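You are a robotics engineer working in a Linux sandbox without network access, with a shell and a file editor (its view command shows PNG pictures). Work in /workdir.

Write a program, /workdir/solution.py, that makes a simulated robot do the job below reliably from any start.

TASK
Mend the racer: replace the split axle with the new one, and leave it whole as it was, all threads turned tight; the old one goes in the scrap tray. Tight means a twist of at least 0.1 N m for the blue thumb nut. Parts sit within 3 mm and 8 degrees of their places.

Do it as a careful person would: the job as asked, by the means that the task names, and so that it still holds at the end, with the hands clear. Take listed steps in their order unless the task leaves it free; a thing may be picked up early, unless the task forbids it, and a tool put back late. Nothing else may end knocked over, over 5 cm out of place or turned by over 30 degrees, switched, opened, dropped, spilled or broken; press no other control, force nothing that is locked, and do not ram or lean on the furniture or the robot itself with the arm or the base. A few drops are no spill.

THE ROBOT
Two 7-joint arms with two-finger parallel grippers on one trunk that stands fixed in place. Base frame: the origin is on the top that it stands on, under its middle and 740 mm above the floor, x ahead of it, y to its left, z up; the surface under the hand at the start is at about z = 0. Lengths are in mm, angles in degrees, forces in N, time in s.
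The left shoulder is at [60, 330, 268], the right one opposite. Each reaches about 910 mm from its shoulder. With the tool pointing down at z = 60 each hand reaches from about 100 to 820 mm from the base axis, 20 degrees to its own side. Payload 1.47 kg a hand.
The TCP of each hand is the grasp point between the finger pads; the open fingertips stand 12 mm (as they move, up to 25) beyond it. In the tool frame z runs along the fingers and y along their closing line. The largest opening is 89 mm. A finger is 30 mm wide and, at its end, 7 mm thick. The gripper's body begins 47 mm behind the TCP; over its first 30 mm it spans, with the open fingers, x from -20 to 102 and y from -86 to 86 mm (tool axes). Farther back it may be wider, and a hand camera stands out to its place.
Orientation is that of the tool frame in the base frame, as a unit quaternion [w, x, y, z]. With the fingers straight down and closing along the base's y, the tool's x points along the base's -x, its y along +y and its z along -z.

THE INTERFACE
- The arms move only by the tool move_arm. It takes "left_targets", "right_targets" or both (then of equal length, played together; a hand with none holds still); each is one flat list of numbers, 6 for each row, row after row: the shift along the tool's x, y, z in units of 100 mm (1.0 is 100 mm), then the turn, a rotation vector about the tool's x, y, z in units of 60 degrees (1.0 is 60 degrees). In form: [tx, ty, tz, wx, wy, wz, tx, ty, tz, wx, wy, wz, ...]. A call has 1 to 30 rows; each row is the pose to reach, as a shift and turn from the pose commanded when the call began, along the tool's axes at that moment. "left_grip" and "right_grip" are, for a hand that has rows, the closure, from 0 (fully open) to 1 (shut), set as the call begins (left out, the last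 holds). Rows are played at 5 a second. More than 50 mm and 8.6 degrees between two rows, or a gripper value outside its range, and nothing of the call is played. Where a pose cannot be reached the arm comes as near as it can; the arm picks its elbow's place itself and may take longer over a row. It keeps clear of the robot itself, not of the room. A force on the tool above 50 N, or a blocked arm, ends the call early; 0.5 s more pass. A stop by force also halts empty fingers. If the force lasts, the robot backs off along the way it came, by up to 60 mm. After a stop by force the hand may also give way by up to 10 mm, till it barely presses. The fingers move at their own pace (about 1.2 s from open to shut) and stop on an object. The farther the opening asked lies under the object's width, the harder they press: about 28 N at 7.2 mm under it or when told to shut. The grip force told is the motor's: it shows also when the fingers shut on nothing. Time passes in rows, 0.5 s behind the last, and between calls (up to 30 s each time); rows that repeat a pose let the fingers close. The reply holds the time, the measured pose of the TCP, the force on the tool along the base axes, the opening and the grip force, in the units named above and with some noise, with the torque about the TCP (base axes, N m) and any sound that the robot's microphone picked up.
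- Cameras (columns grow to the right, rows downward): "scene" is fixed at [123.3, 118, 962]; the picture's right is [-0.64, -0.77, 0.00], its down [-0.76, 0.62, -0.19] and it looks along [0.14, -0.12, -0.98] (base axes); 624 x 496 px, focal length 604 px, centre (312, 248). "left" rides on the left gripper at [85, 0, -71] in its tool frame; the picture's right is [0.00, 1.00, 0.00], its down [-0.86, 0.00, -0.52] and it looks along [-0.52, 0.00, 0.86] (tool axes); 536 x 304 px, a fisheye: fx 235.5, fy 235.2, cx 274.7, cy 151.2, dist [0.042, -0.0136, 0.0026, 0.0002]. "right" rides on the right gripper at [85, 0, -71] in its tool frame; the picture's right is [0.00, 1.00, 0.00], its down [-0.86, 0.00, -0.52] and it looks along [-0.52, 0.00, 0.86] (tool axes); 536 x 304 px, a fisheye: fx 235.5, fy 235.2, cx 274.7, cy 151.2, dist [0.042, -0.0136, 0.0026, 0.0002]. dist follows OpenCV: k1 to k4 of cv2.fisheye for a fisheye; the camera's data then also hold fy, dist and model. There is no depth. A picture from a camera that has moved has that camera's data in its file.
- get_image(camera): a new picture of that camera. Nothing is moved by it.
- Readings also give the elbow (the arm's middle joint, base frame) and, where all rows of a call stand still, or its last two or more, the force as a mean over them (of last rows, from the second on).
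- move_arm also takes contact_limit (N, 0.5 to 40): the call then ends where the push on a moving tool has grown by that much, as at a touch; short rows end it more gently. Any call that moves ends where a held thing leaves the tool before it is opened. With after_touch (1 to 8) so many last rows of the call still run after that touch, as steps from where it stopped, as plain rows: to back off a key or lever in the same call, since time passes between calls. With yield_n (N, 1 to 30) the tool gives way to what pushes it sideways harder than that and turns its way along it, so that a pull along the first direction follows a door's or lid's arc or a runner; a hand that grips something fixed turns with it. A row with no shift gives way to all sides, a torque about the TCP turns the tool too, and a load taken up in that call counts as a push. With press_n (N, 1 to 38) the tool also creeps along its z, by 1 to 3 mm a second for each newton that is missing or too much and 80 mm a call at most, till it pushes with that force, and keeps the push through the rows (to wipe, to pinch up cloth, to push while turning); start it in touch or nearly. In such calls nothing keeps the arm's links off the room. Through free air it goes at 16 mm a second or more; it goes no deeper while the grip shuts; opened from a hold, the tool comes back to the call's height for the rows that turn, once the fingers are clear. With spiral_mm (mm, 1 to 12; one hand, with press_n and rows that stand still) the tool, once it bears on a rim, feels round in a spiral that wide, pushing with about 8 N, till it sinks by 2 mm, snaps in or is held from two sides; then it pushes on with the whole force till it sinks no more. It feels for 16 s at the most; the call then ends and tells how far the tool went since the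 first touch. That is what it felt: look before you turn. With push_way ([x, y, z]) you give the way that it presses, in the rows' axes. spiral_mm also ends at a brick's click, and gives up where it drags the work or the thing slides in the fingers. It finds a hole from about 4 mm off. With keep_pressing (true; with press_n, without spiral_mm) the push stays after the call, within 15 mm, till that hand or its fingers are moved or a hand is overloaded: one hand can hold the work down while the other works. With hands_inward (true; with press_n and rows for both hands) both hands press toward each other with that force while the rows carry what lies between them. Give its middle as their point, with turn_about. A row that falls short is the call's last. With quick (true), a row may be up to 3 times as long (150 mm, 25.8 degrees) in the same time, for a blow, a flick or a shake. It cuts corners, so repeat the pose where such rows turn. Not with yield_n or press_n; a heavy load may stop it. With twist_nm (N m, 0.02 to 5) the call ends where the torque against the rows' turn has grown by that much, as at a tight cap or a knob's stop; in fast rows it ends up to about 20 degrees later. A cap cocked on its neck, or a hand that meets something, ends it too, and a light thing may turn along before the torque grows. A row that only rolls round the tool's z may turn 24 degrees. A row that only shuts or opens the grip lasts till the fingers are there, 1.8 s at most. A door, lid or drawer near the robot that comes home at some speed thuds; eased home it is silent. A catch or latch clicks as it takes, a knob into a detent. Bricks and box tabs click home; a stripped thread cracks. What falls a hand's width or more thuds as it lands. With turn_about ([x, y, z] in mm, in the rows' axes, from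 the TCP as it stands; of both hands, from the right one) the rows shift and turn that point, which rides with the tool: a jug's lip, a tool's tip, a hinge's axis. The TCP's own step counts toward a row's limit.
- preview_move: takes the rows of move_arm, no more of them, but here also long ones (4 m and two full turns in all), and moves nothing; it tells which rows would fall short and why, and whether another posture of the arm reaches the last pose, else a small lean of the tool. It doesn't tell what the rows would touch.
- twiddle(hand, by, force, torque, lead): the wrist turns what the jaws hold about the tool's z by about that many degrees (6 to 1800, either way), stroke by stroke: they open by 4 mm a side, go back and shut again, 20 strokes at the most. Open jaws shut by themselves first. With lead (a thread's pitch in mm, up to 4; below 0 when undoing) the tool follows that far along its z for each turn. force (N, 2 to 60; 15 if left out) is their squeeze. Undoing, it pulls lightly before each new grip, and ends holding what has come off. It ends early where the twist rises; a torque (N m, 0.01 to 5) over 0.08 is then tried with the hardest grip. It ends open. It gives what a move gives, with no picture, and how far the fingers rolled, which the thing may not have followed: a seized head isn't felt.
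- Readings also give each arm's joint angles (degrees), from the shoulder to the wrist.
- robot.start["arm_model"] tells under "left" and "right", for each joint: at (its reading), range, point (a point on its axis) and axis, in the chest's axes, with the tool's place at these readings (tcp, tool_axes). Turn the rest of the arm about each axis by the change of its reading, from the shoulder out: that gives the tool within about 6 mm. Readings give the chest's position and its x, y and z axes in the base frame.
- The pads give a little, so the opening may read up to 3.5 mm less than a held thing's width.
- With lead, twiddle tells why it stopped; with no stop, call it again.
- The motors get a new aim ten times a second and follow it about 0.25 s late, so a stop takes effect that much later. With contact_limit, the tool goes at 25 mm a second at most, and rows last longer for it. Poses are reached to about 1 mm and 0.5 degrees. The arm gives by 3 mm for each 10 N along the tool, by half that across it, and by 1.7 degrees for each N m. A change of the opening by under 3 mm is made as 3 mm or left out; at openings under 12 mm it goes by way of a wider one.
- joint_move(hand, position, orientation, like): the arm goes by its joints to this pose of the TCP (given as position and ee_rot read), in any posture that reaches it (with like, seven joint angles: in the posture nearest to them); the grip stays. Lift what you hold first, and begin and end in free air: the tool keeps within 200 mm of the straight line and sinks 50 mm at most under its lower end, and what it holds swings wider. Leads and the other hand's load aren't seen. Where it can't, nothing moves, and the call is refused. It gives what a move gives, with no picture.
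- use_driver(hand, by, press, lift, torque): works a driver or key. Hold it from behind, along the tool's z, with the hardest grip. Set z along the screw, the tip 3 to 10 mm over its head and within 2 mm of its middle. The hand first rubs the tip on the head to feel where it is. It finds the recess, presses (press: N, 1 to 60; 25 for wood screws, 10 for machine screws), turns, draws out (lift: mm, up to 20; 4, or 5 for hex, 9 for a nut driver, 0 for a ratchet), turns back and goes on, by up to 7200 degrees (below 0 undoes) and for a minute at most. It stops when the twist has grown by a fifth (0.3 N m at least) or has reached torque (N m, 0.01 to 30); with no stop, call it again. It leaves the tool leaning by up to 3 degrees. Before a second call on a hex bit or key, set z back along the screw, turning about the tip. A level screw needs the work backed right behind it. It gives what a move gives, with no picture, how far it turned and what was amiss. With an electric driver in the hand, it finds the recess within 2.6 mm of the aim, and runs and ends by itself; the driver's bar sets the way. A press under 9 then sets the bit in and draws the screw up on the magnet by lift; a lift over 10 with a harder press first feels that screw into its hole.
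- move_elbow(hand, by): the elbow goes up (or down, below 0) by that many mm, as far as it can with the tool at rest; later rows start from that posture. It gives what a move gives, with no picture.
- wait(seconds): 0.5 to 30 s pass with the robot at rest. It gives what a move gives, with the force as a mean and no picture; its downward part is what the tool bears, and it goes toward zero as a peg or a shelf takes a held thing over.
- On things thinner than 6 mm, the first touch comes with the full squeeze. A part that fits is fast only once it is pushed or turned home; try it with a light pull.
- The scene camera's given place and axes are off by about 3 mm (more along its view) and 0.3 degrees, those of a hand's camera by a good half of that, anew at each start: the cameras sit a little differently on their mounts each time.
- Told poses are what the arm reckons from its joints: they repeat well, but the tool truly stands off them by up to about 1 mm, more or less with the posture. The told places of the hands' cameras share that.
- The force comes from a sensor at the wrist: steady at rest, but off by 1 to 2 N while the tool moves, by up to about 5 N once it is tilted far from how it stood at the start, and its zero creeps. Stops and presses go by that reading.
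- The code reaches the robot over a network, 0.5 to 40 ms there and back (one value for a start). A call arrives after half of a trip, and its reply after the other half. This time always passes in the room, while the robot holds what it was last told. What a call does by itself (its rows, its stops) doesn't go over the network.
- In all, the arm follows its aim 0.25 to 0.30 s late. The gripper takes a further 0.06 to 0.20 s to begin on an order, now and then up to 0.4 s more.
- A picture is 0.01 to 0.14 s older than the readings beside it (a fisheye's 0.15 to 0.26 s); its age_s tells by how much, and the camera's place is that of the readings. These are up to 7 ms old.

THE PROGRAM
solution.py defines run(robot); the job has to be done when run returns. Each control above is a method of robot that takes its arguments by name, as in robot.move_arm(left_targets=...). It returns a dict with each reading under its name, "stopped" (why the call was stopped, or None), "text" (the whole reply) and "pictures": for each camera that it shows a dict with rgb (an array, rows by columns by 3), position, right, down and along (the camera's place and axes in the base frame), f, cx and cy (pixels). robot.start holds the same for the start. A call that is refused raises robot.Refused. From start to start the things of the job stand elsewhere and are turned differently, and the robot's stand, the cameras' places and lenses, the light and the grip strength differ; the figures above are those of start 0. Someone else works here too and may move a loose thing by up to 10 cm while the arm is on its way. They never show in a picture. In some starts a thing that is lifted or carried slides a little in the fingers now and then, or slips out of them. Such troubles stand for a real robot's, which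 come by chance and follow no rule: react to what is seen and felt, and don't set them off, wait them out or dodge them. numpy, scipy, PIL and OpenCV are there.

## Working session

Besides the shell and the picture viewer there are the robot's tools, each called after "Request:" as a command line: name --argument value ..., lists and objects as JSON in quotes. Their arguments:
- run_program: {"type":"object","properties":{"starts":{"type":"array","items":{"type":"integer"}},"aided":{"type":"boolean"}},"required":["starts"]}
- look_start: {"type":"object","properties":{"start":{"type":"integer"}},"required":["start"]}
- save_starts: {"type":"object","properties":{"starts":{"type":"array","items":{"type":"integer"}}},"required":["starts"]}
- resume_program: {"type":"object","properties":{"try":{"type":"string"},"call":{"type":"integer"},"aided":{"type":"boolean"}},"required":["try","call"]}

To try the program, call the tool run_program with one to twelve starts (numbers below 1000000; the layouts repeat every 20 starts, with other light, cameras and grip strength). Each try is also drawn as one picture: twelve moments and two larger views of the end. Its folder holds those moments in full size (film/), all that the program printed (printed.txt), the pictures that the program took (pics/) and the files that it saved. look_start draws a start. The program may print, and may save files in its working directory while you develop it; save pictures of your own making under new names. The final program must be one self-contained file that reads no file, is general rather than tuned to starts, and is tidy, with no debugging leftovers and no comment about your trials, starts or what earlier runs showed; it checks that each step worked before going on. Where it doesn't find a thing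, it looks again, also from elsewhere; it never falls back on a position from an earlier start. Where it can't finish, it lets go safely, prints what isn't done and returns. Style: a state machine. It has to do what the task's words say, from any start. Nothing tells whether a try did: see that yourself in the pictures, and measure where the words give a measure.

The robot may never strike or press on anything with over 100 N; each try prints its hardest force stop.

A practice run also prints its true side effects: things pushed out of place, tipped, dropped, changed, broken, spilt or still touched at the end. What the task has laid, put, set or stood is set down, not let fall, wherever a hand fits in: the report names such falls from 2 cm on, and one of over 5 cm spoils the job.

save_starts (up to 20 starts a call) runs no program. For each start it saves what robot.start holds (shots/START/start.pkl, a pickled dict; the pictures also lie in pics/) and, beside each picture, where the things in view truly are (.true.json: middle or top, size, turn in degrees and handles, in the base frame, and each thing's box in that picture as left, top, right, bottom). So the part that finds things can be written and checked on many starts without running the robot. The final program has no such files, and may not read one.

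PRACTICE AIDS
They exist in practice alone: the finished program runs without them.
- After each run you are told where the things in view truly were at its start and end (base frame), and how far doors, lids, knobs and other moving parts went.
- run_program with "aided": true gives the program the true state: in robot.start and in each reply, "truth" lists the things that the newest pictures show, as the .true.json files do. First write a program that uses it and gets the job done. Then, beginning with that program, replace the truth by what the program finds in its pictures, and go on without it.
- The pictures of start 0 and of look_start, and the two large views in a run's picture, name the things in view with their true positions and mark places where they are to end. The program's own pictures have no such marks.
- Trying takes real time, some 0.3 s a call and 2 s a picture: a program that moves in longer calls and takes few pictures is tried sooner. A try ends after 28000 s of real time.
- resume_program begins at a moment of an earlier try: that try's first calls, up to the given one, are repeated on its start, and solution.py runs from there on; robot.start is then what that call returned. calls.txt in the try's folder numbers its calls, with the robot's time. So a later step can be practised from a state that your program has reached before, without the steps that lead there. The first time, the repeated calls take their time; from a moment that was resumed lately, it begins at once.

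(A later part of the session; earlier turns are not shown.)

```bash
cd /workdir && cat src/a_head.py src/c_parts.py src/f_arm.py
```

```text
"""Mend the toy racer: take it apart, swap the split axle for the new one, and build it up again.

The program is a state machine (class Job). Parts are located by fitting solid models to the hand
camera's pictures, and seated by touch. Lengths are in mm, angles in degrees, poses are 4 x 4 matrices.
"""
from collections import Counter
from copy import copy

import cv2
import numpy as np
from scipy.optimize import nnls
from scipy.spatial import ConvexHull
from scipy.spatial.transform import Rotation

UP = np.array([0.0, 0.0, 1.0])


# ---------------------------------------------------------------------------------------------- poses

def pose(shift=(0, 0, 0), turn=(0, 0, 0)):
    """A pose from a shift and a rotation vector."""
    T = np.eye(4)
    T[:3, :3] = Rotation.from_rotvec(np.asarray(turn, float), degrees=True).as_matrix()
    T[:3, 3] = shift
    return T


def flat(x, y, z, yaw=0.0):
    return pose((x, y, z), (0, 0, yaw))


def inverse(T):
    return np.linalg.inv(T)


def apply(T, points):
    return np.asarray(points, float) @ T[:3, :3].T + T[:3, 3]


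def turn_of(T):
    return Rotation.from_matrix(T[:3, :3]).as_rotvec(degrees=True)


def shifted(T, shift):
    """The pose moved along the base axes."""
    return pose(shift) @ T


def at_height(T, z):
    return shifted(T, (0, 0, z - T[2, 3]))


def heading(T):
    return np.degrees(np.arctan2(T[1, 0], T[0, 0]))


def tilt(T):
    """The angle between the pose's z and straight up."""
    return np.degrees(np.arccos(np.clip(T[2, 2], -1, 1)))


def spun(T, axis, direction):
    """The pose turned about its own y (axis 1) or z (2) till the next axis points most nearly along the direction."""
    local = np.roll(direction @ T[:3, :3], -axis)
    return T @ pose(turn=np.eye(3)[axis] * np.degrees(np.arctan2(local[2], local[1])))


def wrap(angle, period=360.0):
    return (angle + period / 2) % period - period / 2


def gap(A, B):
    """Distance and angle between two poses."""
    return np.linalg.norm(A[:3, 3] - B[:3, 3]), np.linalg.norm(turn_of(inverse(A) @ B))


def apart(A, B):
    """Distance between two poses as seen from above."""
    return np.linalg.norm(A[:2, 3] - B[:2, 3])


# ---------------------------------------------------------------------------------------------- the kit
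# Body, wing and chassis are drawn as they stand in the racer, whose origin is on the table under its middle.

BOARD = 8.0     # top of the repair board
PITCH = 1.25    # of the studs' thread
OPEN = 89.0     # the fingers' largest opening


def axle_shape(inner, outer):
    tyre = roller([(15.4, inner), (17.8, inner + 2), (17.8, outer - 2), (15.4, outer)])
    return [('white', roller([(1.8, -inner), (1.8, inner)])), *both_sides('dark', tyre),
            *both_sides('yellow', roller([(12, outer - 1), (12, outer + 0.2)]))]


NUT = [('blue', lathe([(12.6, -7), (12.6, 7)]))]
AXLE = axle_shape(20.2, 37.7)
BODY = [('white', box((96, 112.3), (-26.8, 26.8), (38, 41))),
        ('green', prism([(50, 38), (103.4, 39), (103.4, 41.6), (50, 56)], (-13, 13))),
        ('green', box((-85, 50.4), (-17.2, 17.2), (38, 56))),
        *both_sides('green', prism([(-37.7, 38), (25.8, 38), (25.8, 50.8), (-10, 50.8), (-37.7, 44.4)], (17, 27))),
        *both_sides('green', box((-85, -34.4), (13, 17.2), (56, 59.5))),
        ('dark', lathe([(12.5, 56), (12.5, 57)], -4)),
        ('red', lathe([(7.2, 57.3), (8.3, 61.5), (7.2, 65.6), (4.8, 68.3), (1.4, 69.7)], -4))]
WING = [('white', box((-77, -31.1), (-11.8, 11.8), (56, 60.5))),
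        ('white', box((-77.4, -69.8), (-11.8, 11.8), (56, 63.7))),
        ('white', box((-99.7, -76.2), (-25, 25), (60.1, 63))),
        *both_sides('red', box((-101.5, -74.5), (25, 28.1), (54.1, 69)))]
CHASSIS = [('dark', box((-85, 85), (-18, 18), (18, 24))),
           *both_sides('dark', box((-84.5, 84.5), (12.7, 18), (18, 37))),
           ('dark', lathe([(4, 22), (4, 64), (2, 66)], 34)),
           ('dark', lathe([(4, 22), (4, 69), (2, 71)], -44)),
           *placed(pose((58.4, 0, 28.5)), axle_shape(19.8, 31.8)),
           *both_sides('hidden', box((-35, 35), (18, 28), (8, 25)))]
CRADLE = [('white', box((x - 2.5, x + 2.5), (-48, 28), (8, 16))) for x in (-201.5, -168.5)]
BACKDROP = [('hidden', box((-340, 340), (-900, -near), (0, top)))       # the room that the leaning leaflet may take
            for near, top in ((190, 60), (226, 120), (262, 190), (305, 268))]
BACKDROP += [('hidden', box((-900, -650), (-900, 900), (0, 900)))]      # and the side wall
TRAY = [('red', box((-59, 59), (-64, 64), (8, 12))),
        *both_sides('red', box((-59, 59), (61, 64), (8, 38))),
        ('red', box((56, 59), (-64, 64), (8, 38))), ('red', box((-59, -56), (-64, 64), (8, 38)))]


class Thing:
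    """Something on the table: its shape about its own origin, and where it was last seen."""

    def __init__(self, name, shape, period=360, axis=None):
        self.name, self.shape = name, shape
        self.period = period    # the turn about the upright after which it looks the same (0: any)
        self.axis = axis        # the one of its axes about which it is round
        self.rest = 0.0         # height of its origin when it lies on the board
        self.pose = None

    @property
    def radius(self):
        return np.linalg.norm(corners(self.shape)[:, :2], axis=1).max()

    def solids(self):
        return [] if self.pose is None else placed(self.pose, self.shape)

    def lying(self, T):
        """The thing flat on the board, under the pose."""
        return flat(*T[:2, 3], self.rest, heading(T))

    def spread(self, spreads):
        """The spreads of shift and turn, without the turn that leaves a round thing as it is."""
        return np.array(spreads) * [1, 1, 1, *(axis != self.axis for axis in range(3))]

    def is_near(self, A, B, distance, angle):
        """Whether the thing lies much the same at two poses."""
        shift, turn = gap(A, B)
        if self.axis is not None:
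            turn = np.degrees(np.arccos(min(abs(A[:3, self.axis] @ B[:3, self.axis]), 1)))
        return shift < distance and turn < angle


class Hold:
    """A way to hold a part: the fingers close along the frame's y, and the TCP stands at a depth over its origin."""

    def __init__(self, width, depth, shift=(0, 0, 0), turn=(0, 0, 0), squeeze=10):
        self.width = width                              # between the pads
        self.open = min(width + 17, OPEN)               # the opening to come down with
        self.shut = width - squeeze                     # the opening asked for to hold it
        self.frame = pose(shift, turn)
        self.tool = pose((0, 0, depth), (180, 0, 0))

    def narrowed(self):
        """The same hold for tight places."""
        hold = copy(self)
        hold.open = self.width + 8
        return hold


class Part(Thing):
    """A part of the racer."""

    def __init__(self, name, shape, home, holds, makeshifts, entry, push=3, **symmetry):
        super().__init__(name, shape, **symmetry)
        self.home = pose(home)          # its pose in the racer
        self.holds = holds              # by these it is taken out and put in
        self.makeshifts = makeshifts + [hold.narrowed() for hold in holds + makeshifts]     # where it lies awkwardly
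        self.entry = entry              # how far above its home it first meets the racer
        self.push = push                # the force that it may take to seat it
        self.rest = BOARD - corners(shape)[:, 2].min()
        self.place = 'racer'            # or 'board' or 'tray' where it was set down; None in the hand or astray


FINGERTIPS = Hold(25.3, 26)     # on a nut, so far out that the hand can lean both ways with the nut on the board


def make_nut(name, home):
    holds = [Hold(25.3, 20.8, turn=(0, 0, yaw)) for yaw in range(0, 180, 30)]
    off_centre = [Hold(25.3, 20.8, apply(flat(0, 0, 0, yaw), (8, 0, 0)), (0, 0, yaw)) for yaw in range(0, 360, 45)]
    return Part(name, NUT, home, holds, off_centre, entry=10, period=0, axis=2)


def make_axle(name, squeeze):
    hubs, tyres = Hold(75.4, 10, squeeze=squeeze), [Hold(35.6, 17, (0, y, 0), (0, 0, 90)) for y in (-29, 29)]
    return Part(name, AXLE, (-62, 0, 28.5), [hubs], tyres, entry=13, push=8, period=180, axis=1)


def make_body():
    pods, deck, helmet = Hold(53.8, 16), Hold(18, 28, (35, 0, 1), (90, 0, 0)), Hold(16.6, 21.5, (1, 0, 15.5))
    return Part('body', placed(pose((5, 0, -46)), BODY), (-5, 0, 46), [pods], [deck, helmet], entry=32)


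def make_wing():
    plates, tongue = Hold(56.2, 16.5), Hold(23.6, 22, (36, 0, -3.5))
    lengthwise = Hold(68.6, 15.5, (22.6, 0, -2.5), (0, 0, 90))
    one_plate = [Hold(15, 17, (0, y, -0.5), (90, 0, 0)) for y in (-26, 26)]
    shape = placed(pose((88, 0, -62)), WING)
    return Part('wing', shape, (-88, 0, 62), [plates], [tongue, lengthwise, *one_plate], entry=15)


# ------------------------------------------------------------------------------------------------ arms

POSTURE = [55, -25, -25, 145, -10, 60, -90]     # the right arm's joints, with the elbow up and to its own side


class Trouble(Exception):
    """A step went wrong in a way that another attempt may mend."""


def upright(x, y, z, yaw):
    """The tool pointing down, its camera side toward the heading yaw."""
    return flat(x, y, z, yaw) @ pose(turn=(180, 0, 0))


class Arm:
    """One arm. Every move starts from the measured pose, so that small offsets don't add up."""

    def __init__(self, robot, side):
        self.robot, self.side = robot, side
        self.shoulder = np.array(robot.start['arm_model'][side]['point'][0][:2])
        self.read(robot.start)

    def read(self, reply):
        w, x, y, z = reply[self.side + '_ee_rot']
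        self.tool = pose(reply[self.side + '_position'], Rotation.from_quat([x, y, z, w]).as_rotvec(degrees=True))
        self.force = np.array(reply.get(self.side + '_mean force', reply[self.side + '_ft_force']))
        self.twist = reply[self.side + '_moment'][2]
        self.opening = reply[self.side + '_opening']
        self.grip_force = reply[self.side + '_finger_force']
        self.joints = reply[self.side + '_joint angles']

    def targets(self, rows):
        return {self.side + '_targets': (np.array(rows, float) / (100, 100, 100, 60, 60, 60)).ravel().tolist()}

    def play(self, rows, rest=0, opening=None, **options):
        """Play rows of shift and turn, then rest; tells whether they ran to their end."""
        if opening is not None:
            options[self.side + '_grip'] = float(np.clip(1 - opening / OPEN, 0, 1))
        reply = self.robot.move_arm(**self.targets(rows + rows[-1:] * rest), **options)
        self.read(reply)
        return not reply['stopped']

    def swing_to(self, target):
        """By how much the arm swings about its shoulder on the way to the pose."""
        now, then = (complex(*(T[:2, 3] - self.shoulder)) for T in (self.tool, target))
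        return np.angle(then / now, deg=True)

    def wrist_at(self, target):
        """About the last joint's angle at the pose; for a small change it never goes the long way round."""
        way = inverse(self.tool) @ target
        change = np.degrees(np.arctan2(way[1, 0] - way[0, 1], way[0, 0] + way[1, 1])) + self.swing_to(target)
        return self.joints[6] + change if abs(change) < 25 else wrap(self.joints[6] + change)

    def cramp(self, target):
        """How much too near the shoulder the pose brings the wrist."""
        return max(0.0, 205 - np.linalg.norm(apply(target, (0, 0, -247)) - (*self.shoulder, 268)))

    def path(self, target, step, turn=8.0):
        """Poses in the tool's frame that lead straight to the target, rolling the way the wrist has room for."""
        roll = self.wrist_at(target) - self.joints[6] - self.swing_to(target)
        way = inverse(self.tool) @ target
        lean = turn_of(way @ pose(turn=(0, 0, -roll)))
        count = int(max(np.linalg.norm(way[:3, 3]) / step, np.hypot(roll, np.linalg.norm(lean)) / turn)) + 1
        return [pose(way[:3, 3] * s, lean * s) @ pose(turn=(0, 0, roll * s)) for s in np.linspace(0, 1, count + 1)]

    def reaches(self, target):
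        rows = [(*T[:3, 3], *turn_of(T)) for T in self.path(target, 100, 30)[1:]]
        verdict = self.robot.preview_move(**self.targets(rows)).get(self.side + ' hand would fall short') or ''
        return str(len(rows)) not in verdict.split('(')[0].replace(',', ' ').split()

    def move(self, target, step=30.0, rest=0, **options):
        """Go straight to the pose; tells whether nothing stopped it."""
        path = self.path(target, step)
        for first in range(0, len(path) - 1, 21):
            legs = [inverse(path[first]) @ T for T in path[first + 1:first + 22]]
            if not self.play([(*T[:3, 3], *turn_of(T)) for T in legs], rest * (first + 22 >= len(path)), **options):
                return False
        return True

    def go(self, target, **options):
        """Move through free air."""
        if not self.move(target, **options):
            raise Trouble('the arm was stopped on its way')
        distance, angle = gap(self.tool, target)
        if distance > 8 or angle > 5:
            raise Trouble('the arm fell short')

    def settle(self, target):
        """Come to rest on the pose; the joints stick a little, so what is left is made up in part steps."""
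        if gap(self.tool, target)[0] > 1:
            self.go(target, step=15, rest=2)
        for _ in range(4):
            if apart(self.tool, target) < 0.4:
                return
            self.play([(*0.6 * (inverse(self.tool) @ target)[:2, 3], 0, 0, 0, 0)], rest=2)

    def rise(self, by, step=15.0, **options):
        self.go(shifted(self.tool, (0, 0, by)), step=step, **options)

    def fingers(self, opening):
        self.play([np.zeros(6)], opening=opening)

    def roll(self, angle, advance=0.0, rate=23.0, **options):
        """Turn about the tool's z, clockwise from above, and advance along it."""
        shares = np.linspace(0, 1, int(abs(angle) / rate) + 2)[1:]
        return self.play([(0, 0, advance * s, 0, 0, angle * s) for s in shares], **options)

    def is_contorted(self):
        return not (5 < self.joints[0] < 110 and -75 < self.joints[2] < 50)

    def straighten(self):
        """High over the table, go by the joints back into the working posture, the tool pointing down."""
        for dx, dy in ((0, 0), (40, 0), (0, -40), (0, 40), (-40, 0)):
            if self.tool[2, 3] < 250:
                self.move(shifted(self.tool, (dx, dy, 40)))
            self.move(at_height(self.tool, max(self.tool[2, 3], 330)))
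            if self.tool[2, 3] > 250:
                break
        else:
            raise Trouble('the arm cannot rise')
        position = np.clip(self.tool[:3, 3], (260, -330, 330), (330, 100, 380)).tolist()
        self.read(self.robot.joint_move(hand=self.side, position=position, orientation=[0, 0, 1, 0], like=POSTURE))

    def has(self, hold):
        """Whether the fingers press on something as wide as the hold."""
        return self.grip_force > 4 and hold.shut + 1 < self.opening < hold.width + 3
```

```bash
cd /workdir && cat dev/sm.sh; cat dev/lg.py; dev/sm.sh 020 2>&1 | cut -c1-200 | head -150
```

```text
#!/bin/bash
# sm.sh RUN-prefix : summary of drops, troubles, and first close hunt after each
for d in /workdir/runs/$1*; do echo "== $(basename $d)"; python - $d <<'P'
import sys, re
t = 0; last = ''
for l in open(sys.argv[1] + '/log.txt'):
    m = re.match(r'  #\d+ ([\d.]+) ', l)
    if m: t = float(m[1])
    if l.startswith('DROP'): print(f' {t:.0f}', l.strip().replace('.0', ''))
    if l.startswith('PRINT') and 'The racer is' not in l and not ('stopped on its way' in l and last == 'D'): print(f' {t:.0f}', l.strip()[6:100])
    if l.startswith(('DROP', 'PRINT')): last = l[0]
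    if 'passed its limit' in l: print(f' {t:.0f} FORCE')
    if 'Traceback' in l: print(' TRACEBACK')
    m = re.match(r"\s+HUNT (.*?) \[\d.*?\] (\[.*?\]) h(\S+) t(\S+) agree (\S+) true (.*)", l)
    if m:
        import numpy as np
        c = np.array(eval(m[2])); tr = eval(m[6])
        if not tr: print(f' {t:.0f}   hunt {m[1]} a{m[5]} no truth'); continue
        e = np.linalg.norm(c - tr[0][0]); key = (m[1], tuple(np.round(np.array(tr[0][0]) / 4)))
        bad = e > 4 or (abs(int(m[4]) - tr[0][2]) > 10 and 'axle' not in m[1] and 'nut' not in m[1])
        if bad or key != globals().get('prev'): print(f' {t:.0f}   hunt {m[1]} true {[int(v) for v in tr[0][0]]} t{tr[0][2]} a{m[5]}', f'BAD err {e:.0f} t{m[4]}' if bad else '')
        prev = key
P
done
import sys, re
# lg.py run from to [filter of truth names]
run, a, b = sys.argv[1], float(sys.argv[2]), float(sys.argv[3]); names = sys.argv[4].split(',') if len(sys.argv) > 4 else []
mode = sys.argv[5] if len(sys.argv) > 5 else ''
t = 0
for l in open(f'/workdir/runs/{run}/log.txt'):
    m = re.match(r'  #\d+ ([\d.]+) ', l)
    if m: t = float(m[1])
    if not a <= t <= b: continue
    if 'm' in mode and m and 'stopped' not in l and 'heard' not in l and 'reach' not in l: continue
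    if 'SHOT' in l:
        h = ' '.join(l.split()[:3]); l = h + ' ' + ' '.join(x for x in re.findall(r'\w+\(.*?\)y-?\d+t\d+', l) if x.split('(')[0] in names)
    if l.startswith('    fit') and 'f' not in mode and l.split()[1] not in names + ['held', 'racer'] and not (l.split()[1] == 'axle' and {'new', 'split'} & set(names)): continue
    l = l.strip().replace('move_ ', '').replace("'right_grip': ", 'g').replace("'contact_limit': ", 'c').replace(', ', ',').replace('(right hand)', '').replace('the force on the tool changed by as much as was asked', 'touch')
    l = re.sub(r'\.0\b', '', l).replace('-0,', '0,').replace('-0]', '0]')
    if 'j' not in mode: l = re.sub(r' J\[.*,(-?\d+)\]', r' w\1', l, count=1) if ' J[' in l and '["' not in l and "['" not in l else re.sub(r' J\[[^\]]*\]', '', l)
    l = re.sub(r'; the commanded pose.*', '', l)
    print(l[:230])
== 020_start55
 286 DROP wing board [78, -151, 104]
 306   hunt wing true [367, -169, 16] t0 a0.93 
 624 DROP FLIP rear nut
 673   hunt rear nut true [394, -266, 21] t90 a0.71 
 743 DROP rear nut racer [78, -162, 108]
 764   hunt rear nut true [349, -178, 15] t0 a0.95 
 962 DROP front nut racer [-33, 152, 105]
 982   hunt front nut true [249, 116, 15] t0 a0.95 
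== 020_start61
 138 DROP front nut board [0, 34, 106]
 158   hunt front nut true [230, -46, 70] t0 a0.99 
 367 DROP body board [-0, -6, 80]
 387   hunt body true [230, -68, 54] t0 a0.92 
 542   hunt body true [342, -86, 24] t0 a0.93 
 658 DROP rear nut racer [7, -56, 109]
 678   hunt rear nut true [234, -132, 74] t37 a0.96 
== 020_start62
 254 DROP rear nut board [8, -54, 110]
 274   hunt rear nut true [284, -25, 21] t90 a0.00 BAD err 149 t119
 400   hunt rear nut true [278, -40, 15] t180 a0.79 
 611 DROP new axle racer [-0, -62, 109]
 632   hunt new axle true [230, -241, 29] t2 a0.99 
 726 grasp: the fingers met something on their way to the wing
 748   hunt wing true [331, -277, 16] t0 a0.94 
 961 turn_over: the rear nut did not come to rest where it should
 1014 turn_over: the rear nut did not come to rest where it should
 1067 turn_over: the rear nut did not come to rest where it should
 1076 DROP rear nut racer [83, -27, 244]
 1097   hunt rear nut true [334, -160, 21] t90 a0.78 
 1200   hunt rear nut true [335, -159, 15] t180 a0.88 
 1304 turn_over: the rear nut did not come to rest where it should
 1309 recover: it found no way there; nothing moved
 1311 recover: it found no way there; nothing moved
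 1314 recover: it found no way there; nothing moved
 1316 recover: it found no way there; nothing moved
 1316 Not done: the front nut is not on the racer; the rear nut is not on the racer; the rear nut is
== 020_start64
 146 DROP front nut board [-5, 53, 106]
 166   hunt front nut true [224, -10, 60] t10 a0.99 
 430 DROP split axle tray [4, -47, 115]
 450   hunt split axle true [249, -146, 41] t108 a0.89 
 572 seat: the new axle is not in the fingers as it should be
 591   hunt new axle true [256, -353, 26] t18 a0.21 BAD err 406 t84
 825 DROP wing racer [77, -150, 104]
 845   hunt wing true [299, -201, 16] t0 a0.95 
 1096 DROP front nut racer [-19, 100, 105]
 1116   hunt front nut true [180, 5, 15] t180 a0.82 
 1228 turn_over: the front nut did not come to rest where it should
 1309   hunt front nut true [311, -74, 21] t90 a0.77 BAD err 4 t173
 1508 seat: the front nut does not go into its place
 1702 seat: the front nut does not go into its place
 1711 lay_aside: the arm was stopped on its way
 1730   hunt front nut true [306, -77, 15] t180 a0.91 
 2037   hunt front nut true [312, -33, 20] t90 a0.77 
 2087   hunt front nut true [313, -31, 15] t0 a0.91 
== 020_start65
 422 grasp: the fingers met something on their way to the body
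 446   hunt body true [356, -134, 24] t0 a0.93 
 586 DROP FLIP rear nut
 636   hunt rear nut true [377, -367, 21] t90 a1.00 
== 020_start68
 147 DROP front nut board [-28, 134, 106]
 168   hunt front nut true [251, 113, 15] t0 a0.91 
 378 DROP wing board [45, -124, 104]
 399   hunt wing true [334, -140, 16] t0 a0.95 
 489 DROP body board [99, -4, 105]
 510   hunt body true [379, -16, 24] t0 a0.92 
 909 grasp: the fingers missed the front nut
 934   hunt front nut true [300, 96, 15] t0 a0.96 
== 020_start74
 132 DROP front nut board [-33, 152, 90]
 154   hunt front nut true [199, 74, 15] t0 a0.93 
 361 DROP wing board [-1, -89, 104]
 382   hunt wing true [238, -225, 16] t180 a0.93 
 466   hunt wing true [342, -167, 16] t180 a0.92 BAD err 5 t10
 502   hunt wing true [342, -167, 16] t180 a0.91 BAD err 5 t8
 563   hunt wing true [342, -168, 14] t168 a0.93 BAD err 5 t2
 615   hunt wing true [342, -168, 14] t168 a0.96 BAD err 4 t5
 677   hunt wing true [341, -225, 16] t0 a0.94 
 893 DROP new axle racer [-1, -62, 96]
 909 lay_aside: the new axle did not come to rest where it should
 922 lay_aside: the new axle did not come to rest where it should
 935 lay_aside: the new axle did not come to rest where it should
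 948 lay_aside: the new axle did not come to rest where it should
 948 Not done: the new axle is not on the racer; the front nut is not on the racer; the rear nut is
== 020_start77
 486 DROP wing racer [77, -145, 104]
 508   hunt wing true [305, -203, 16] t0 a0.94 
 625 DROP FLIP rear nut
 654 turn_over: the arm fell short
 743   hunt rear nut true [313, -323, 20] t90 a0.75 
 839   hunt rear nut true [315, -319, 15] t180 a0.93 
 1028 turn_over: the rear nut did not come to rest where it should
 1078 turn_over: the rear nut did not come to rest where it should
 1132 turn_over: the rear nut did not come to rest where it should
 1184 turn_over: the rear nut did not come to rest where it should
 1228   hunt wing true [228, -146, 64] t8 a0.98 
 1331 turn_over: the rear nut did not come to rest where it should
 1485 turn_over: the rear nut did not come to rest where it should
 1498 DROP rear nut racer [94, -10, 98]
 1519   hunt rear nut true [322, -99, 15] t180 a0.94 
 1553   hunt wing true [227, -145, 64] t8 a0.97 
 1581   hunt rear nut true [322, -99, 15] t180 a0.91 
 1643   hunt wing true [227, -145, 64] t8 a0.97 
 1740 FORCE
 1740 turn_over: the arm was stopped on its way
 1745 recover: it found no way there; nothing moved
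 1747 recover: it found no way there; nothing moved
 1750 recover: it found no way there; nothing moved
 1752 recover: it found no way there; nothing moved
 1752 Not done: the front nut is not on the racer; the rear nut is not on the racer; the rear nut is
```

```bash
cd /workdir && python dev/lg.py 020_start62 905 965 nut j | cut -c1-260; echo ------; python dev/lg.py 020_start62 1285 1320 nut j | cut -c1-260
```

```text
#574 905.8 11 [0.4,-0.7,10.6,-0.3,0.2,0.1] {c3} -> [229.3,-223.8,90.8] F[0.7,0.3,-0.6] Mz 0 o25.2 J[72,-66,-52,176,-51,69,-96]
STATE take_back rear nut racer 905.8 # 574
#575 907.3 5 [0,0,-3,0,0,0]  -> [229.2,-223.9,93.5] F[0.5,0.06,-1] Mz -0.01 o25.2 J[72,-67,-52,176,-50,69,-96]
STATE lift rear nut racer 907.3 # 575
#576 909.1 6 [0,0,-6,0,0,0]  -> [229.4,-223.9,99.7] F[0.5,0.05,-0.76] Mz 0 o25.2 J[72,-68,-50,175,-49,71,-96]
STATE lay_aside rear nut racer 909.1 # 576
preview 3 every row is in reach
preview 3 every row is in reach
EASY [317,-194,36] lean 0 z[0,0,-1] w25.3 room 5.9 wrist -26
#579 910 1 [0,0,-9.1,0,0,0]  -> [229.1,-223.6,109.2] F[0.5,0.1,-0.9] Mz 0 o25.2 J[72,-69,-48,174,-47,73,-97]
#580 912.5 10 [-76.8,51.8,0.5,0.2,-0.2,74.7]  -> [317.8,-194.4,108.3] F[0.5,-0.1,-0.8] Mz 0 o25.2 J[76,-36,-51,160,-36,50,-35]
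#581 913.9 4 [0,-0.5,47.5,-0.3,0,0]  -> [316.8,-194.5,60.6] F[0.4,-0.3,-0.7] Mz 0 o25.2 J[80,-25,-60,163,-38,37,-35]
#582 915.5 5 [0.2,0.2,17.8,0.1,0.2,0.1] {c4} -> [316.6,-194.5,42.9] F[0.7,0.1,-0.5] Mz 0 o25.2 J[83,-20,-64,164,-37,31,-36]
#583 918.1 20 [0,0.4,19.1,0.2,-0.3,0.1] {c3} -> [316.9,-194.5,35.3] F[0.8,0.1,-0.3] Mz 0.01 o25.2 J[85,-17,-66,164,-35,28,-37] ["stopped in row 10 : touch
#584 919.2 1 [0,0,0,0,0,0] {g0.59} -> [316.9,-194.5,35.2] F[0.57,0.1,-0.58] Mz 0.01 o36.4 J[85,-17,-66,164,-35,28,-37]
#585 920.4 3 [0,0,-30.4,0,0,0]  -> [317,-194.1,66] F[0.8,0,-0.8] Mz -0.01 o36.4 J[79,-26,-58,163,-38,38,-35]
preview 1 every row is in reach
preview 1 every row is in reach
EASY [317,-194,36] lean 0 z[0,0,-1] w25.3 room 5.8 wrist -35
#588 921.5 2 [0.3,0.1,-49,0,0,0]  -> [317.1,-194.2,114.7] F[0.7,0.2,-1] Mz -0.01 o36.4 J[75,-37,-50,160,-36,52,-34]
#589 922.7 3 [-0.2,-0.1,-0.3,0.2,-0.3,0] {g0} -> [317.3,-194.1,114.7] F[0.68,-0.04,-0.77] Mz -0.01 o88.8 J[75,-37,-50,160,-36,52,-34]
#590 SHOT 98 nut(197,-28,15)y-148t0 nut(317,-195,15)y70t180
fit nut [98] at [317,-194.7,15,0,0,89.8] moved [-0.3,-0.1,0,0,0,0] agree 1.00
fit nut [98] at [317,-194.7,15,0,0,179.8] moved [-0.1,0.3,0,0,0,0] agree 1.00
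fit nut [98] at [317,-195.2,13.9,0,0,89.8] moved [-0.6,0,-1.1,0,0,0] agree 1.00
STATE inspect rear nut racer 922.7 # 590
#591 926.2 14 [9.2,-87.3,-0.5,-0.1,0.3,-90] {g0} -> [230.2,-184.4,115.5] F[0.46,-0.05,-0.68] Mz -0.01 o88.8 J[86,-62,-50,169,-47,69,-103]
#592 SHOT 99 nut(197,-28,15)y-148t0 nut(317,-195,15)y70t180
#593 929.5 14 [0.2,-35,0.7,-0.3,0.3,90.1] {g0} -> [229.5,-219.1,115.5] F[0.56,-0.06,-0.91] Mz 0.01 o88.8 J[62,-60,-35,174,-33,64,-32]
#594 SHOT 100 nut(197,-28,15)y-148t0 nut(317,-195,15)y70t180
fit racer [99,100] at [229.9,-179.7,0,0,0,89.4] moved [-0.4,0.2,0,0,0,-0.3] agree 0.94
STATE choose rear nut racer 929.5 # 594
STATE grasp rear nut racer 929.5 # 594
preview 2 every row is in reach
preview 1 every row is in reach
EASY [317,-195,36] lean 0 z[0,0,-1] w25.3 room 6.3 wrist -37
#597 932.5 6 [25.2,87.3,0.1,-0.3,-0.2,-0.3] {g0} -> [317.7,-195,114.9] F[0.69,0.41,-0.81] Mz 0 o88.8 J[72,-35,-47,160,-34,51,-37]
#598 SHOT 101 nut(197,-28,15)y-148t0 nut(317,-195,15)y70t180
fit nut [101] at [317.3,-194.8,15,0,0,89.8] moved [-0.1,-0.3,0,0,0,0] agree 1.00
fit nut [101] at [317.3,-194.8,15,0,0,179.8] moved [-0.3,0.1,0,0,0,0] agree 1.00
fit nut [101] at [317.3,-194.9,14.8,0,0,89.8] moved [-0.1,0,-0.2,0,0,0] agree 1.00
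preview 3 every row is in reach
preview 3 every row is in reach
EASY [328,-192,39] lean 25 z[-0.41,-0.11,-0.91] w25.3 room 0 wrist 38
#601 934.3 1 [0,0,0,0,0,0] {g0.52} -> [317.5,-195,114.8] F[0.37,0.08,-0.85] Mz 0 o42 J[72,-35,-47,160,-34,51,-37]
#602 935.9 5 [0,0.8,-139.9,0,0,0]  -> [317.3,-195.2,254.3] F[0.5,-0.1,-1] Mz 0 o42 J[72,-47,-34,144,-24,78,-38]
#603 938.4 10 [6.6,23.7,-0.2,16.6,-21.6,74]  -> [342,-188.2,255.4] F[0.8,-0.2,-0.2] Mz -0.03 o42 J[63,-12,-36,121,-1,93,14]
#604 940.8 9 [79.2,0.3,170.3,-0.2,0.3,-0.3]  -> [340.6,-189.6,67.5] F[1.04,-0.01,-0.44] Mz -0.01 o42 J[64,8,-40,138,10,62,2]
#605 942.7 7 [0.5,-1.1,31.7,0.3,0,0.2] {c5} -> [327.3,-191.3,37.5] F[0.4,0.2,0.3] Mz 0 o42 J[64,11,-38,141,13,56,0]
#606 943.9 3 [-0.1,0.8,-1.1,-0.1,-0.1,0]  -> [328.4,-192.1,38.5] F[0.85,0.08,-0.06] Mz -0.01 o42 J[63,11,-38,141,13,56,0]
#607 945.1 3 [-0.3,-0.1,0,0,0,0]  -> [327.4,-191.9,39.7] F[0.92,-0.08,-0.1] Mz -0.02 o42 J[64,11,-38,141,12,56,0]
#608 946.2 3 [0.5,0.1,0,0,0,0]  -> [328.6,-191.8,38.8] F[0.9,-0.1,-0.18] Mz -0.02 o42 J[63,11,-38,141,13,56,0]
#609 947.4 3 [-0.3,0,0,0,0,0]  -> [328.6,-191.8,38.8] F[0.87,-0.1,-0.12] Mz -0.03 o42 J[63,11,-38,141,13,56,0]
#610 948.5 3 [-0.3,0,0,0,0,0]  -> [327.5,-192,39.8] F[0.83,-0.08,-0.14] Mz -0.03 o42 J[64,11,-38,141,12,56,0]
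#611 949.9 1 [0,0,0,0,0,0] {g0.83} -> [327.6,-191.9,39.9] F[0.81,-0.09,0.26] Mz -0.02 o25.6 J[64,11,-38,141,12,56,0]
STATE lift rear nut racer 949.9 # 611
#612 951.7 6 [-2.5,0,-5.4,0,0,0]  -> [327.8,-191.7,45.2] F[0.7,0,-0.39] Mz -0.02 o25.6 J[64,10,-39,141,12,57,1]
STATE turn_over rear nut racer 951.7 # 612
preview 4 every row is in reach
preview 4 every row is in reach
EASY [311,-218,32] lean 65 z[0.23,0.88,-0.42] w25.3 room 0 wrist -77
#615 954.2 9 [-55.5,0.3,-119.3,0,0,0]  -> [328.2,-192.6,176.9] F[0.9,-0.1,-0.4] Mz -0.02 o25.6 J[62,-10,-37,133,-1,80,13]
#616 957.5 14 [-20.9,19.7,9.9,22.9,80.9,-62.3]  -> [310.8,-216.5,176.7] F[-0.5,1.2,0.1] Mz -0.11 o25.6 J[35,-78,-86,178,-19,42,-80]
#617 959.9 9 [-109.4,0.3,49.6,0,-0.1,0]  -> [310.9,-218.5,58.7] F[2.2,0.9,10] Mz 0.02 o25.6 J[57,-66,-119,173,-29,22,-98]
#618 960.8 6 [-17.7,-0.1,9.7,-0.6,1,-0.6] {c4} -> [310.7,-218.4,58.6] F[1.1,0.3,6.5] Mz 0.03 o25.6 J[57,-66,-119,173,-28,23,-98] ["stopped in row 2 : touch
PRINT turn_over: the rear nut did not come to rest where it should
STATE recover rear nut racer 960.8 # 618
#619 962.3 wait 0  {'seconds': 1} -> [310.7,-218.6,59] F[1.59,0.33,6.85] Mz 0.07 o25.6 J[56,-66,-119,174,-29,22,-99]
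#620 963.3 2 [36,-0.3,-17.3,0,0,0]  -> [310.2,-218.9,98] F[-0.5,0.9,-0.3] Mz -0.12 o25.6 J[46,-67,-108,176,-26,29,-94]
------
#864 1286.8 7 [63.6,103.6,-0.8,-0.4,-0.1,0.2] {g0} -> [334.6,-158.5,115.2] F[1.02,0.54,-0.59] Mz 0 o88.8 J[59,-20,-28,155,-14,43,-46]
#865 SHOT 141 nut(197,-28,15)y-148t0 nut(335,-158,15)y-144t180
fit nut [141] at [334.8,-158.2,15,0,0,88.5] moved [0.2,-0.2,0,0,0,0] agree 1.00
fit nut [141] at [334.8,-158.2,15,0,0,178.5] moved [-0.2,-0.2,0,0,0,0] agree 1.00
fit nut [141] at [334.8,-158.4,14.6,0,0,88.5] moved [-0.2,0,-0.4,0,0,0] agree 1.00
preview 3 every row is in reach
preview 3 every row is in reach
preview 1 every row is in reach
preview 1 every row is in reach
preview 1 every row is in reach
preview 1 every row is in reach
EASY [332,-148,39] lean 25 z[0.1,-0.41,-0.91] w25.3 room 0.9 wrist -59
#872 1288.8 1 [0,0,0,0,0,0] {g0.52} -> [334.5,-158.5,115] F[0.54,0.28,-0.65] Mz 0 o42.4 J[59,-20,-28,155,-14,43,-46]
#873 1290.1 4 [23.9,-6,38.6,-3.2,-25,-14.6]  -> [329.2,-134.2,76.7] F[1,-1,-0.3] Mz -0.03 o42.4 J[64,0,-17,144,-26,53,-37]
#874 1291.3 3 [3.7,-0.2,8.3,0.1,-0.1,0]  -> [329.1,-135,67] F[0.95,-0.83,-0.53] Mz -0.03 o42.4 J[64,2,-17,145,-26,51,-36]
#875 1293.3 7 [0.5,0.1,31.2,0.1,0.3,0.1] {c5} -> [332,-147.5,38.8] F[0.6,-0.8,-0.4] Mz -0.01 o42.4 J[62,6,-18,147,-28,45,-35]
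#876 1294.6 1 [0,0,0,0,0,0] {g0.83} -> [332,-147.6,38.8] F[0.74,-0.86,-0.41] Mz -0.02 o25.2 J[62,6,-18,147,-28,45,-36]
STATE lift rear nut racer 1294.6 # 876
#877 1296.2 5 [-2.5,0,-5.4,0,0,0]  -> [332.1,-146.9,45] F[0.75,-1.02,-0.72] Mz -0.03 o25.2 J[62,4,-17,147,-28,46,-36]
STATE turn_over rear nut racer 1296.2 # 877
preview 4 every row is in reach
preview 4 every row is in reach
EASY [324,-179,32] lean 65 z[0.45,0.78,-0.42] w25.3 room 0 wrist 16
#880 1297.8 4 [-20.5,0.2,-44.3,0,0,0]  -> [332,-147.2,93.9] F[0.7,-1,-0.5] Mz -0.03 o25.2 J[62,-4,-16,145,-27,55,-38]
#881 1301.9 13 [-26.4,-15.7,12.2,-16.4,85,45.3]  -> [323.4,-178.3,93.9] F[-0.5,0.9,-0.1] Mz -0.12 o25.2 J[73,-71,-128,164,-144,-3,21]
#882 1303 3 [-34.1,0.6,15.2,0.3,0,-0.1]  -> [323,-176.9,61.3] F[6.7,0.3,18.2] Mz 0.62 o25.2 J[78,-72,-131,161,-144,-1,20]
#883 1304.2 6 [-20.7,1.8,9.4,-1.6,3.6,0.3] {c4} -> [324.3,-180.9,50.9] F[0.3,-1,0.4] Mz 0.07 o25.2 J[76,-79,-137,158,-149,-2,17] ["stopped in row 3 : touch
PRINT turn_over: the rear nut did not come to rest where it should
STATE recover rear nut racer 1304.2 # 883
#884 1305.7 wait 0  {'seconds': 1} -> [324.5,-180.5,50.8] F[0.77,-1.55,1.15] Mz 0.17 o25.2 J[76,-79,-137,158,-149,-2,17]
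#885 1306.7 2 [36.4,0,-16.5,0,0,0]  -> [324.1,-180.5,91] F[-0.6,1.1,0] Mz -0.12 o25.2 J[73,-72,-130,163,-144,-4,19]
#886 1309 8 [218.4,-0.2,-97,0,0,0]  -> [323.3,-179.7,329.6] F[-0.5,1,-0.2] Mz -0.12 o25.2 J[29,-42,-42,155,-126,-44,74]
PRINT recover: it found no way there; nothing moved
STATE recover rear nut racer 1309 # 886
#887 1310.5 wait 0  {'seconds': 1} -> [323.4,-179.9,329.5] F[-0.54,1.05,-0.26] Mz -0.11 o25.2 J[29,-42,-42,155,-126,-44,74]
#888 1311.3 1 [0.5,0,-0.2,0,0,0]  -> [323.4,-180,330.4] F[-0.6,1,-0.2] Mz -0.14 o25.2 J[29,-42,-42,155,-126,-44,74]
PRINT recover: it found no way there; nothing moved
STATE recover rear nut racer 1311.3 # 888
#889 1312.8 wait 0  {'seconds': 1} -> [323.3,-179.9,330.3] F[-0.57,1.09,-0.33] Mz -0.16 o25.2 J[29,-42,-42,155,-126,-44,74]
#890 1313.6 1 [0,0,0,0,0,0]  -> [323.3,-179.9,330.3] F[-0.56,1.08,-0.32] Mz -0.11 o25.2 J[29,-42,-42,155,-126,-44,74]
PRINT recover: it found no way there; nothing moved
STATE recover rear nut racer 1313.6 # 890
#891 1315.1 wait 0  {'seconds': 1} -> [323.3,-179.9,330.3] F[-0.59,1.05,-0.31] Mz -0.14 o25.2 J[29,-42,-42,155,-126,-44,74]
#892 1315.8 1 [0,0,0,0,0,0]  -> [323.3,-179.9,330.3] F[-0.57,1.08,-0.29] Mz -0.15 o25.2 J[29,-42,-42,155,-126,-44,74]
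PRINT recover: it found no way there; nothing moved
STATE give_up rear nut racer 1315.8 # 892
PRINT Not done: the front nut is not on the racer; the rear nut is not on the racer; the rear nut is not tight; the front nut is not tight
```

```bash
cd /workdir && python dev/lg.py 020_start74 880 950 new j | cut -c1-260
```

```text
#567 880.3 7 [0.2,-0.1,32.2,0,0,0] {c5} -> [241.2,-263.4,35.1] F[-0.2,-0.3,0.3] Mz -0.01 o88.8 J[11,-31,22,181,9,33,-67]
#568 881.4 3 [0.2,-0.2,0,0,0,0]  -> [241.2,-263.4,35.3] F[-0.22,-0.27,0.23] Mz -0.01 o88.8 J[10,-32,24,181,11,33,-68]
#569 882.6 3 [0.2,-0.2,0,0,0,0]  -> [240.9,-262.3,35.4] F[-0.25,-0.17,0.25] Mz -0.01 o88.8 J[10,-32,24,181,11,33,-68]
#570 883.7 3 [-0.4,0,0,0,0,0]  -> [240.9,-262.3,35.4] F[-0.25,-0.22,0.29] Mz -0.01 o88.8 J[10,-32,24,181,11,33,-68]
#571 884.9 3 [-0.4,0,0,0,0,0]  -> [241.3,-263.3,35.4] F[-0.15,-0.26,0.25] Mz -0.01 o88.8 J[10,-32,24,181,11,33,-68]
#572 886.2 1 [0,0,0,0,0,0] {g0.23} -> [241.3,-263.2,35.9] F[-0.45,-0.35,1.52] Mz -0.01 o72.7 J[10,-32,24,181,11,33,-68]
STATE lift new axle racer 886.2 # 572
#573 SHOT 99 new(241,-265,26)y-90t1
fit held [99] at [241.1,-265.8,24.9,-6,6,89.4] moved [-1.1,0.1,-1.2,-0.1,0,-0.1] agree 0.77
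fit held [99] at [241.2,-265.6,25,-6,6,89.4] moved [-0.9,0.1,-1.1,-0.1,0,-0.1] agree 0.68
#574 888.2 6 [-0.8,0,-5.9,0,0,0]  -> [240.6,-263.5,41.3] F[-0.2,-0.3,-0.15] Mz -0.01 o72.5 J[11,-34,24,181,12,36,-69]
STATE seat new axle racer 888.2 # 574
#575 889.7 5 [-8.9,-0.2,-66.9,0,0,0]  -> [241.1,-263.4,109.3] F[-0.2,-0.4,-0.3] Mz -0.02 o72.5 J[12,-52,19,176,9,58,-71]
#576 892.1 9 [120.6,-11.9,-15.5,-0.3,7.6,0.2]  -> [229.9,-141.2,108.3] F[-0.4,-0.2,-0.1] Mz -0.01 o72.5 J[23,-38,29,168,23,49,-59]
#577 892.8 1 [-0.1,0,12.2,0,0,0]  -> [229.9,-141.7,96.5] F[-0.3,0,0.1] Mz -0.01 o72.5 J[23,-35,30,169,24,45,-59]
DROP new axle racer [-1,-62,96]
#578 894.2 4 [-0.3,0,36.6,0,0.1,0] {g0.06} -> [230.1,-141.7,60] F[-0.3,-0.4,0.4] Mz -0.02 o82.8 J[22,-26,32,171,25,34,-59]
#579 895.3 1 [0,0,0,0,0,0] {g0.23} -> [230.1,-141.7,60.6] F[-0.36,-0.56,1.6] Mz -0.01 o72.5 J[22,-26,32,171,25,34,-59]
PRINT seat: the arm was stopped on its way
STATE recover new axle racer 895.3 # 579
#580 896.9 wait 0  {'seconds': 1} -> [230.1,-141.7,60.6] F[-0.14,-0.3,2.61] Mz -0.01 o72.5 J[22,-26,32,171,25,34,-59]
#581 897.8 2 [0.2,0.1,-40,0,0,0]  -> [229.5,-142.8,99.4] F[-0.1,-0.3,0.1] Mz -0.02 o72.5 J[24,-36,29,169,24,46,-59]
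#582 900 8 [1.3,0,-230.6,0,0,0]  -> [229.5,-141.8,330.3] F[-0.2,-0.3,-0.3] Mz -0.02 o72.5 J[20,-48,18,136,13,90,-58]
#583 902 joint 0  {'hand': 'right','position': [260,-141.8,330.3],'orientation': [0,0,1,0],'like': [55,-25,-25,145,-10,60,-90]} -> [260,-141.8,330] F[-0.4,-0.3,0] Mz -0.01 o72.5 J[70,-43,-18,134,-12,87,-122]
STATE lay_aside new axle racer 902 # 583
preview 4 every row is in reach
preview 4 every row is in reach
EASY [311,-359,36] lean 0 z[0,0,-1] w75.4 room 10 wrist -81
#586 906.8 21 [-50.1,-216.6,221.8,0.1,0.3,90.6]  -> [310,-359.2,108.6] F[-0.4,-0.4,0.2] Mz -0.02 o72.5 J[25,-41,-36,168,-29,51,-74]
#587 908.2 4 [0.4,1.4,47.8,0.1,-0.1,-0.3]  -> [311.1,-358,60.5] F[-0.3,-0.3,0] Mz -0.01 o72.5 J[26,-28,-41,170,-32,37,-74]
#588 909.3 5 [-0.7,0.5,17.7,-0.4,0.1,0.4] {c4} -> [311.1,-357.9,57.3] F[-0.4,-0.1,0.2] Mz -0.01 o72.5 J[26,-27,-41,170,-32,36,-74] ["stopped in row 3 : touch
PRINT lay_aside: the new axle did not come to rest where it should
STATE recover new axle racer 909.3 # 588
#589 910.8 wait 0  {'seconds': 1} -> [311.1,-357.9,57.3] F[-0.36,-0.16,0.19] Mz -0.01 o72.5 J[26,-27,-41,170,-32,36,-74]
#590 911.7 2 [-0.1,-0.2,-40,0,0,0]  -> [310.9,-358.7,97.6] F[-0.4,-0.1,0] Mz -0.01 o72.5 J[25,-38,-37,168,-30,48,-74]
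#591 913.9 8 [-0.3,-0.3,-232.4,0,0,0]  -> [310.9,-358.6,330.1] F[-0.4,-0.3,0.2] Mz -0.01 o72.5 J[28,-49,-21,136,-16,91,-76]
#592 916 joint 0  {'hand': 'right','position': [310.9,-330,330.1],'orientation': [0,0,1,0],'like': [55,-25,-25,145,-10,60,-90]} -> [310.8,-330.4,330.4] F[-0.6,-0.4,0] Mz -0.01 o72.5 J[57,-58,-31,135,-26,98,-145]
STATE lay_aside new axle racer 916 # 592
preview 4 every row is in reach
preview 4 every row is in reach
EASY [311,-359,36] lean 0 z[0,0,-1] w75.4 room 10 wrist -61
#595 920.3 18 [-1.2,-28.3,256.6,-0.1,-0.1,90.5]  -> [312.2,-358.5,73.2] F[-0.4,-0.2,0.2] Mz -0.01 o72.5 J[29,-33,-43,169,-35,42,-71]
#596 921 1 [-0.2,-0.8,12.4,0.1,0.2,-0.1]  -> [311.1,-358,60.9] F[-0.4,-0.2,-0.1] Mz -0.01 o72.5 J[29,-30,-45,170,-35,38,-72]
#597 922.1 5 [-0.8,0.4,18.1,-0.1,-0.2,-0.1] {c4} -> [311.5,-359.1,57.1] F[-0.8,-0.3,1] Mz -0.01 o72.5 J[30,-29,-46,170,-35,36,-72] ["stopped in row 3 : touch
PRINT lay_aside: the new axle did not come to rest where it should
STATE recover new axle racer 922.1 # 597
#598 923.7 wait 0  {'seconds': 1} -> [311.7,-359.1,57.2] F[-0.72,-0.19,0.7] Mz -0.01 o72.5 J[30,-29,-46,170,-35,36,-72]
#599 924.6 2 [0.2,-0.1,-40,0,0,0]  -> [311,-358.1,97.3] F[-0.3,-0.4,-0.2] Mz -0.01 o72.5 J[28,-39,-40,168,-32,49,-72]
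#600 926.8 8 [1,-0.3,-232.7,0,0,0]  -> [310.1,-357.5,329.6] F[-0.2,-0.3,-0.3] Mz -0.01 o72.5 J[31,-50,-23,136,-17,92,-74]
#601 928.9 joint 0  {'hand': 'right','position': [310.1,-330,330],'orientation': [0,0,1,0],'like': [55,-25,-25,145,-10,60,-90]} -> [309.8,-329.7,329.9] F[-0.1,-0.3,-0.1] Mz -0.01 o72.5 J[59,-60,-32,135,-28,99,-143]
STATE lay_aside new axle racer 928.9 # 601
preview 4 every row is in reach
preview 4 every row is in reach
EASY [311,-359,36] lean 0 z[0,0,-1] w75.4 room 10 wrist -59
#604 933.1 18 [-1.7,-28.5,256.1,-0.1,0.1,90.4]  -> [312,-358.8,74] F[-0.5,-0.4,0] Mz -0.01 o72.5 J[31,-35,-47,169,-37,43,-70]
#605 933.9 1 [0.1,-0.5,13.2,0,0,0.1]  -> [311,-358.6,60.7] F[-0.5,-0.3,0.1] Mz -0.01 o72.5 J[32,-31,-48,170,-38,39,-70]
#606 935 5 [-0.1,0.5,17.9,-0.2,0,0.2] {c4} -> [312.3,-358.3,56.8] F[-0.6,0,0.7] Mz 0 o72.5 J[32,-30,-49,170,-38,37,-70] ["stopped in row 3 : touch
PRINT lay_aside: the new axle did not come to rest where it should
STATE recover new axle racer 935 # 606
#607 936.6 wait 0  {'seconds': 1} -> [311.2,-358.6,56.9] F[-0.37,-0.34,0.34] Mz -0.01 o72.5 J[32,-30,-49,170,-38,37,-70]
#608 937.5 2 [0.1,0,-40,0,0,0]  -> [311.5,-358.2,97.5] F[-0.4,-0.3,-0.1] Mz -0.01 o72.5 J[30,-40,-43,168,-35,50,-70]
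#609 939.7 8 [0.7,0,-232.5,0,0,0]  -> [310.3,-357.6,329.4] F[-0.3,-0.3,0] Mz -0.01 o72.5 J[34,-51,-24,136,-18,92,-72]
#610 941.8 joint 0  {'hand': 'right','position': [310.3,-330,330],'orientation': [0,0,1,0],'like': [55,-25,-25,145,-10,60,-90]} -> [310.7,-330.3,330.2] F[-0.4,-0.2,-0.2] Mz 0 o72.5 J[62,-61,-33,135,-29,100,-141]
STATE lay_aside new axle racer 941.8 # 610
preview 4 every row is in reach
preview 4 every row is in reach
EASY [311,-359,36] lean 0 z[0,0,-1] w75.4 room 10 wrist -58
#613 946 18 [-0.9,-29.4,256.1,0.2,-0.2,90.3]  -> [310.7,-359.6,74.2] F[-0.4,-0.1,0.2] Mz -0.01 o72.5 J[34,-37,-50,169,-41,45,-68]
#614 946.8 1 [0.9,0.8,13.4,-0.2,0.1,0.2]  -> [312.2,-358.6,60.3] F[-0.5,-0.3,0.1] Mz -0.01 o72.5 J[35,-33,-52,169,-42,40,-67]
#615 947.9 5 [-0.1,-0.8,17.5,0.2,0,0.4] {c4} -> [311.7,-358.5,56.7] F[-1.2,-0.3,1.1] Mz -0.01 o72.5 J[36,-32,-53,170,-42,39,-67] ["stopped in row 3 : touch
PRINT lay_aside: the new axle did not come to rest where it should
STATE give_up new axle racer 947.9 # 615
PRINT Not done: the new axle is not on the racer; the front nut is not on the racer; the rear nut is not on the racer; the wing is not on the racer; the body is not on the racer; the rear nut is not tight; the front nut is not tig
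#616 948.9 19 [-0.1,-0.1,36.7,0,0,0] {c3} -> [312,-358.6,56.7] F[-0.7,-0.4,0.7] Mz 0 o72.5 J[35,-32,-53,170,-42,38,-67] ["stopped in row 2 : touch
```

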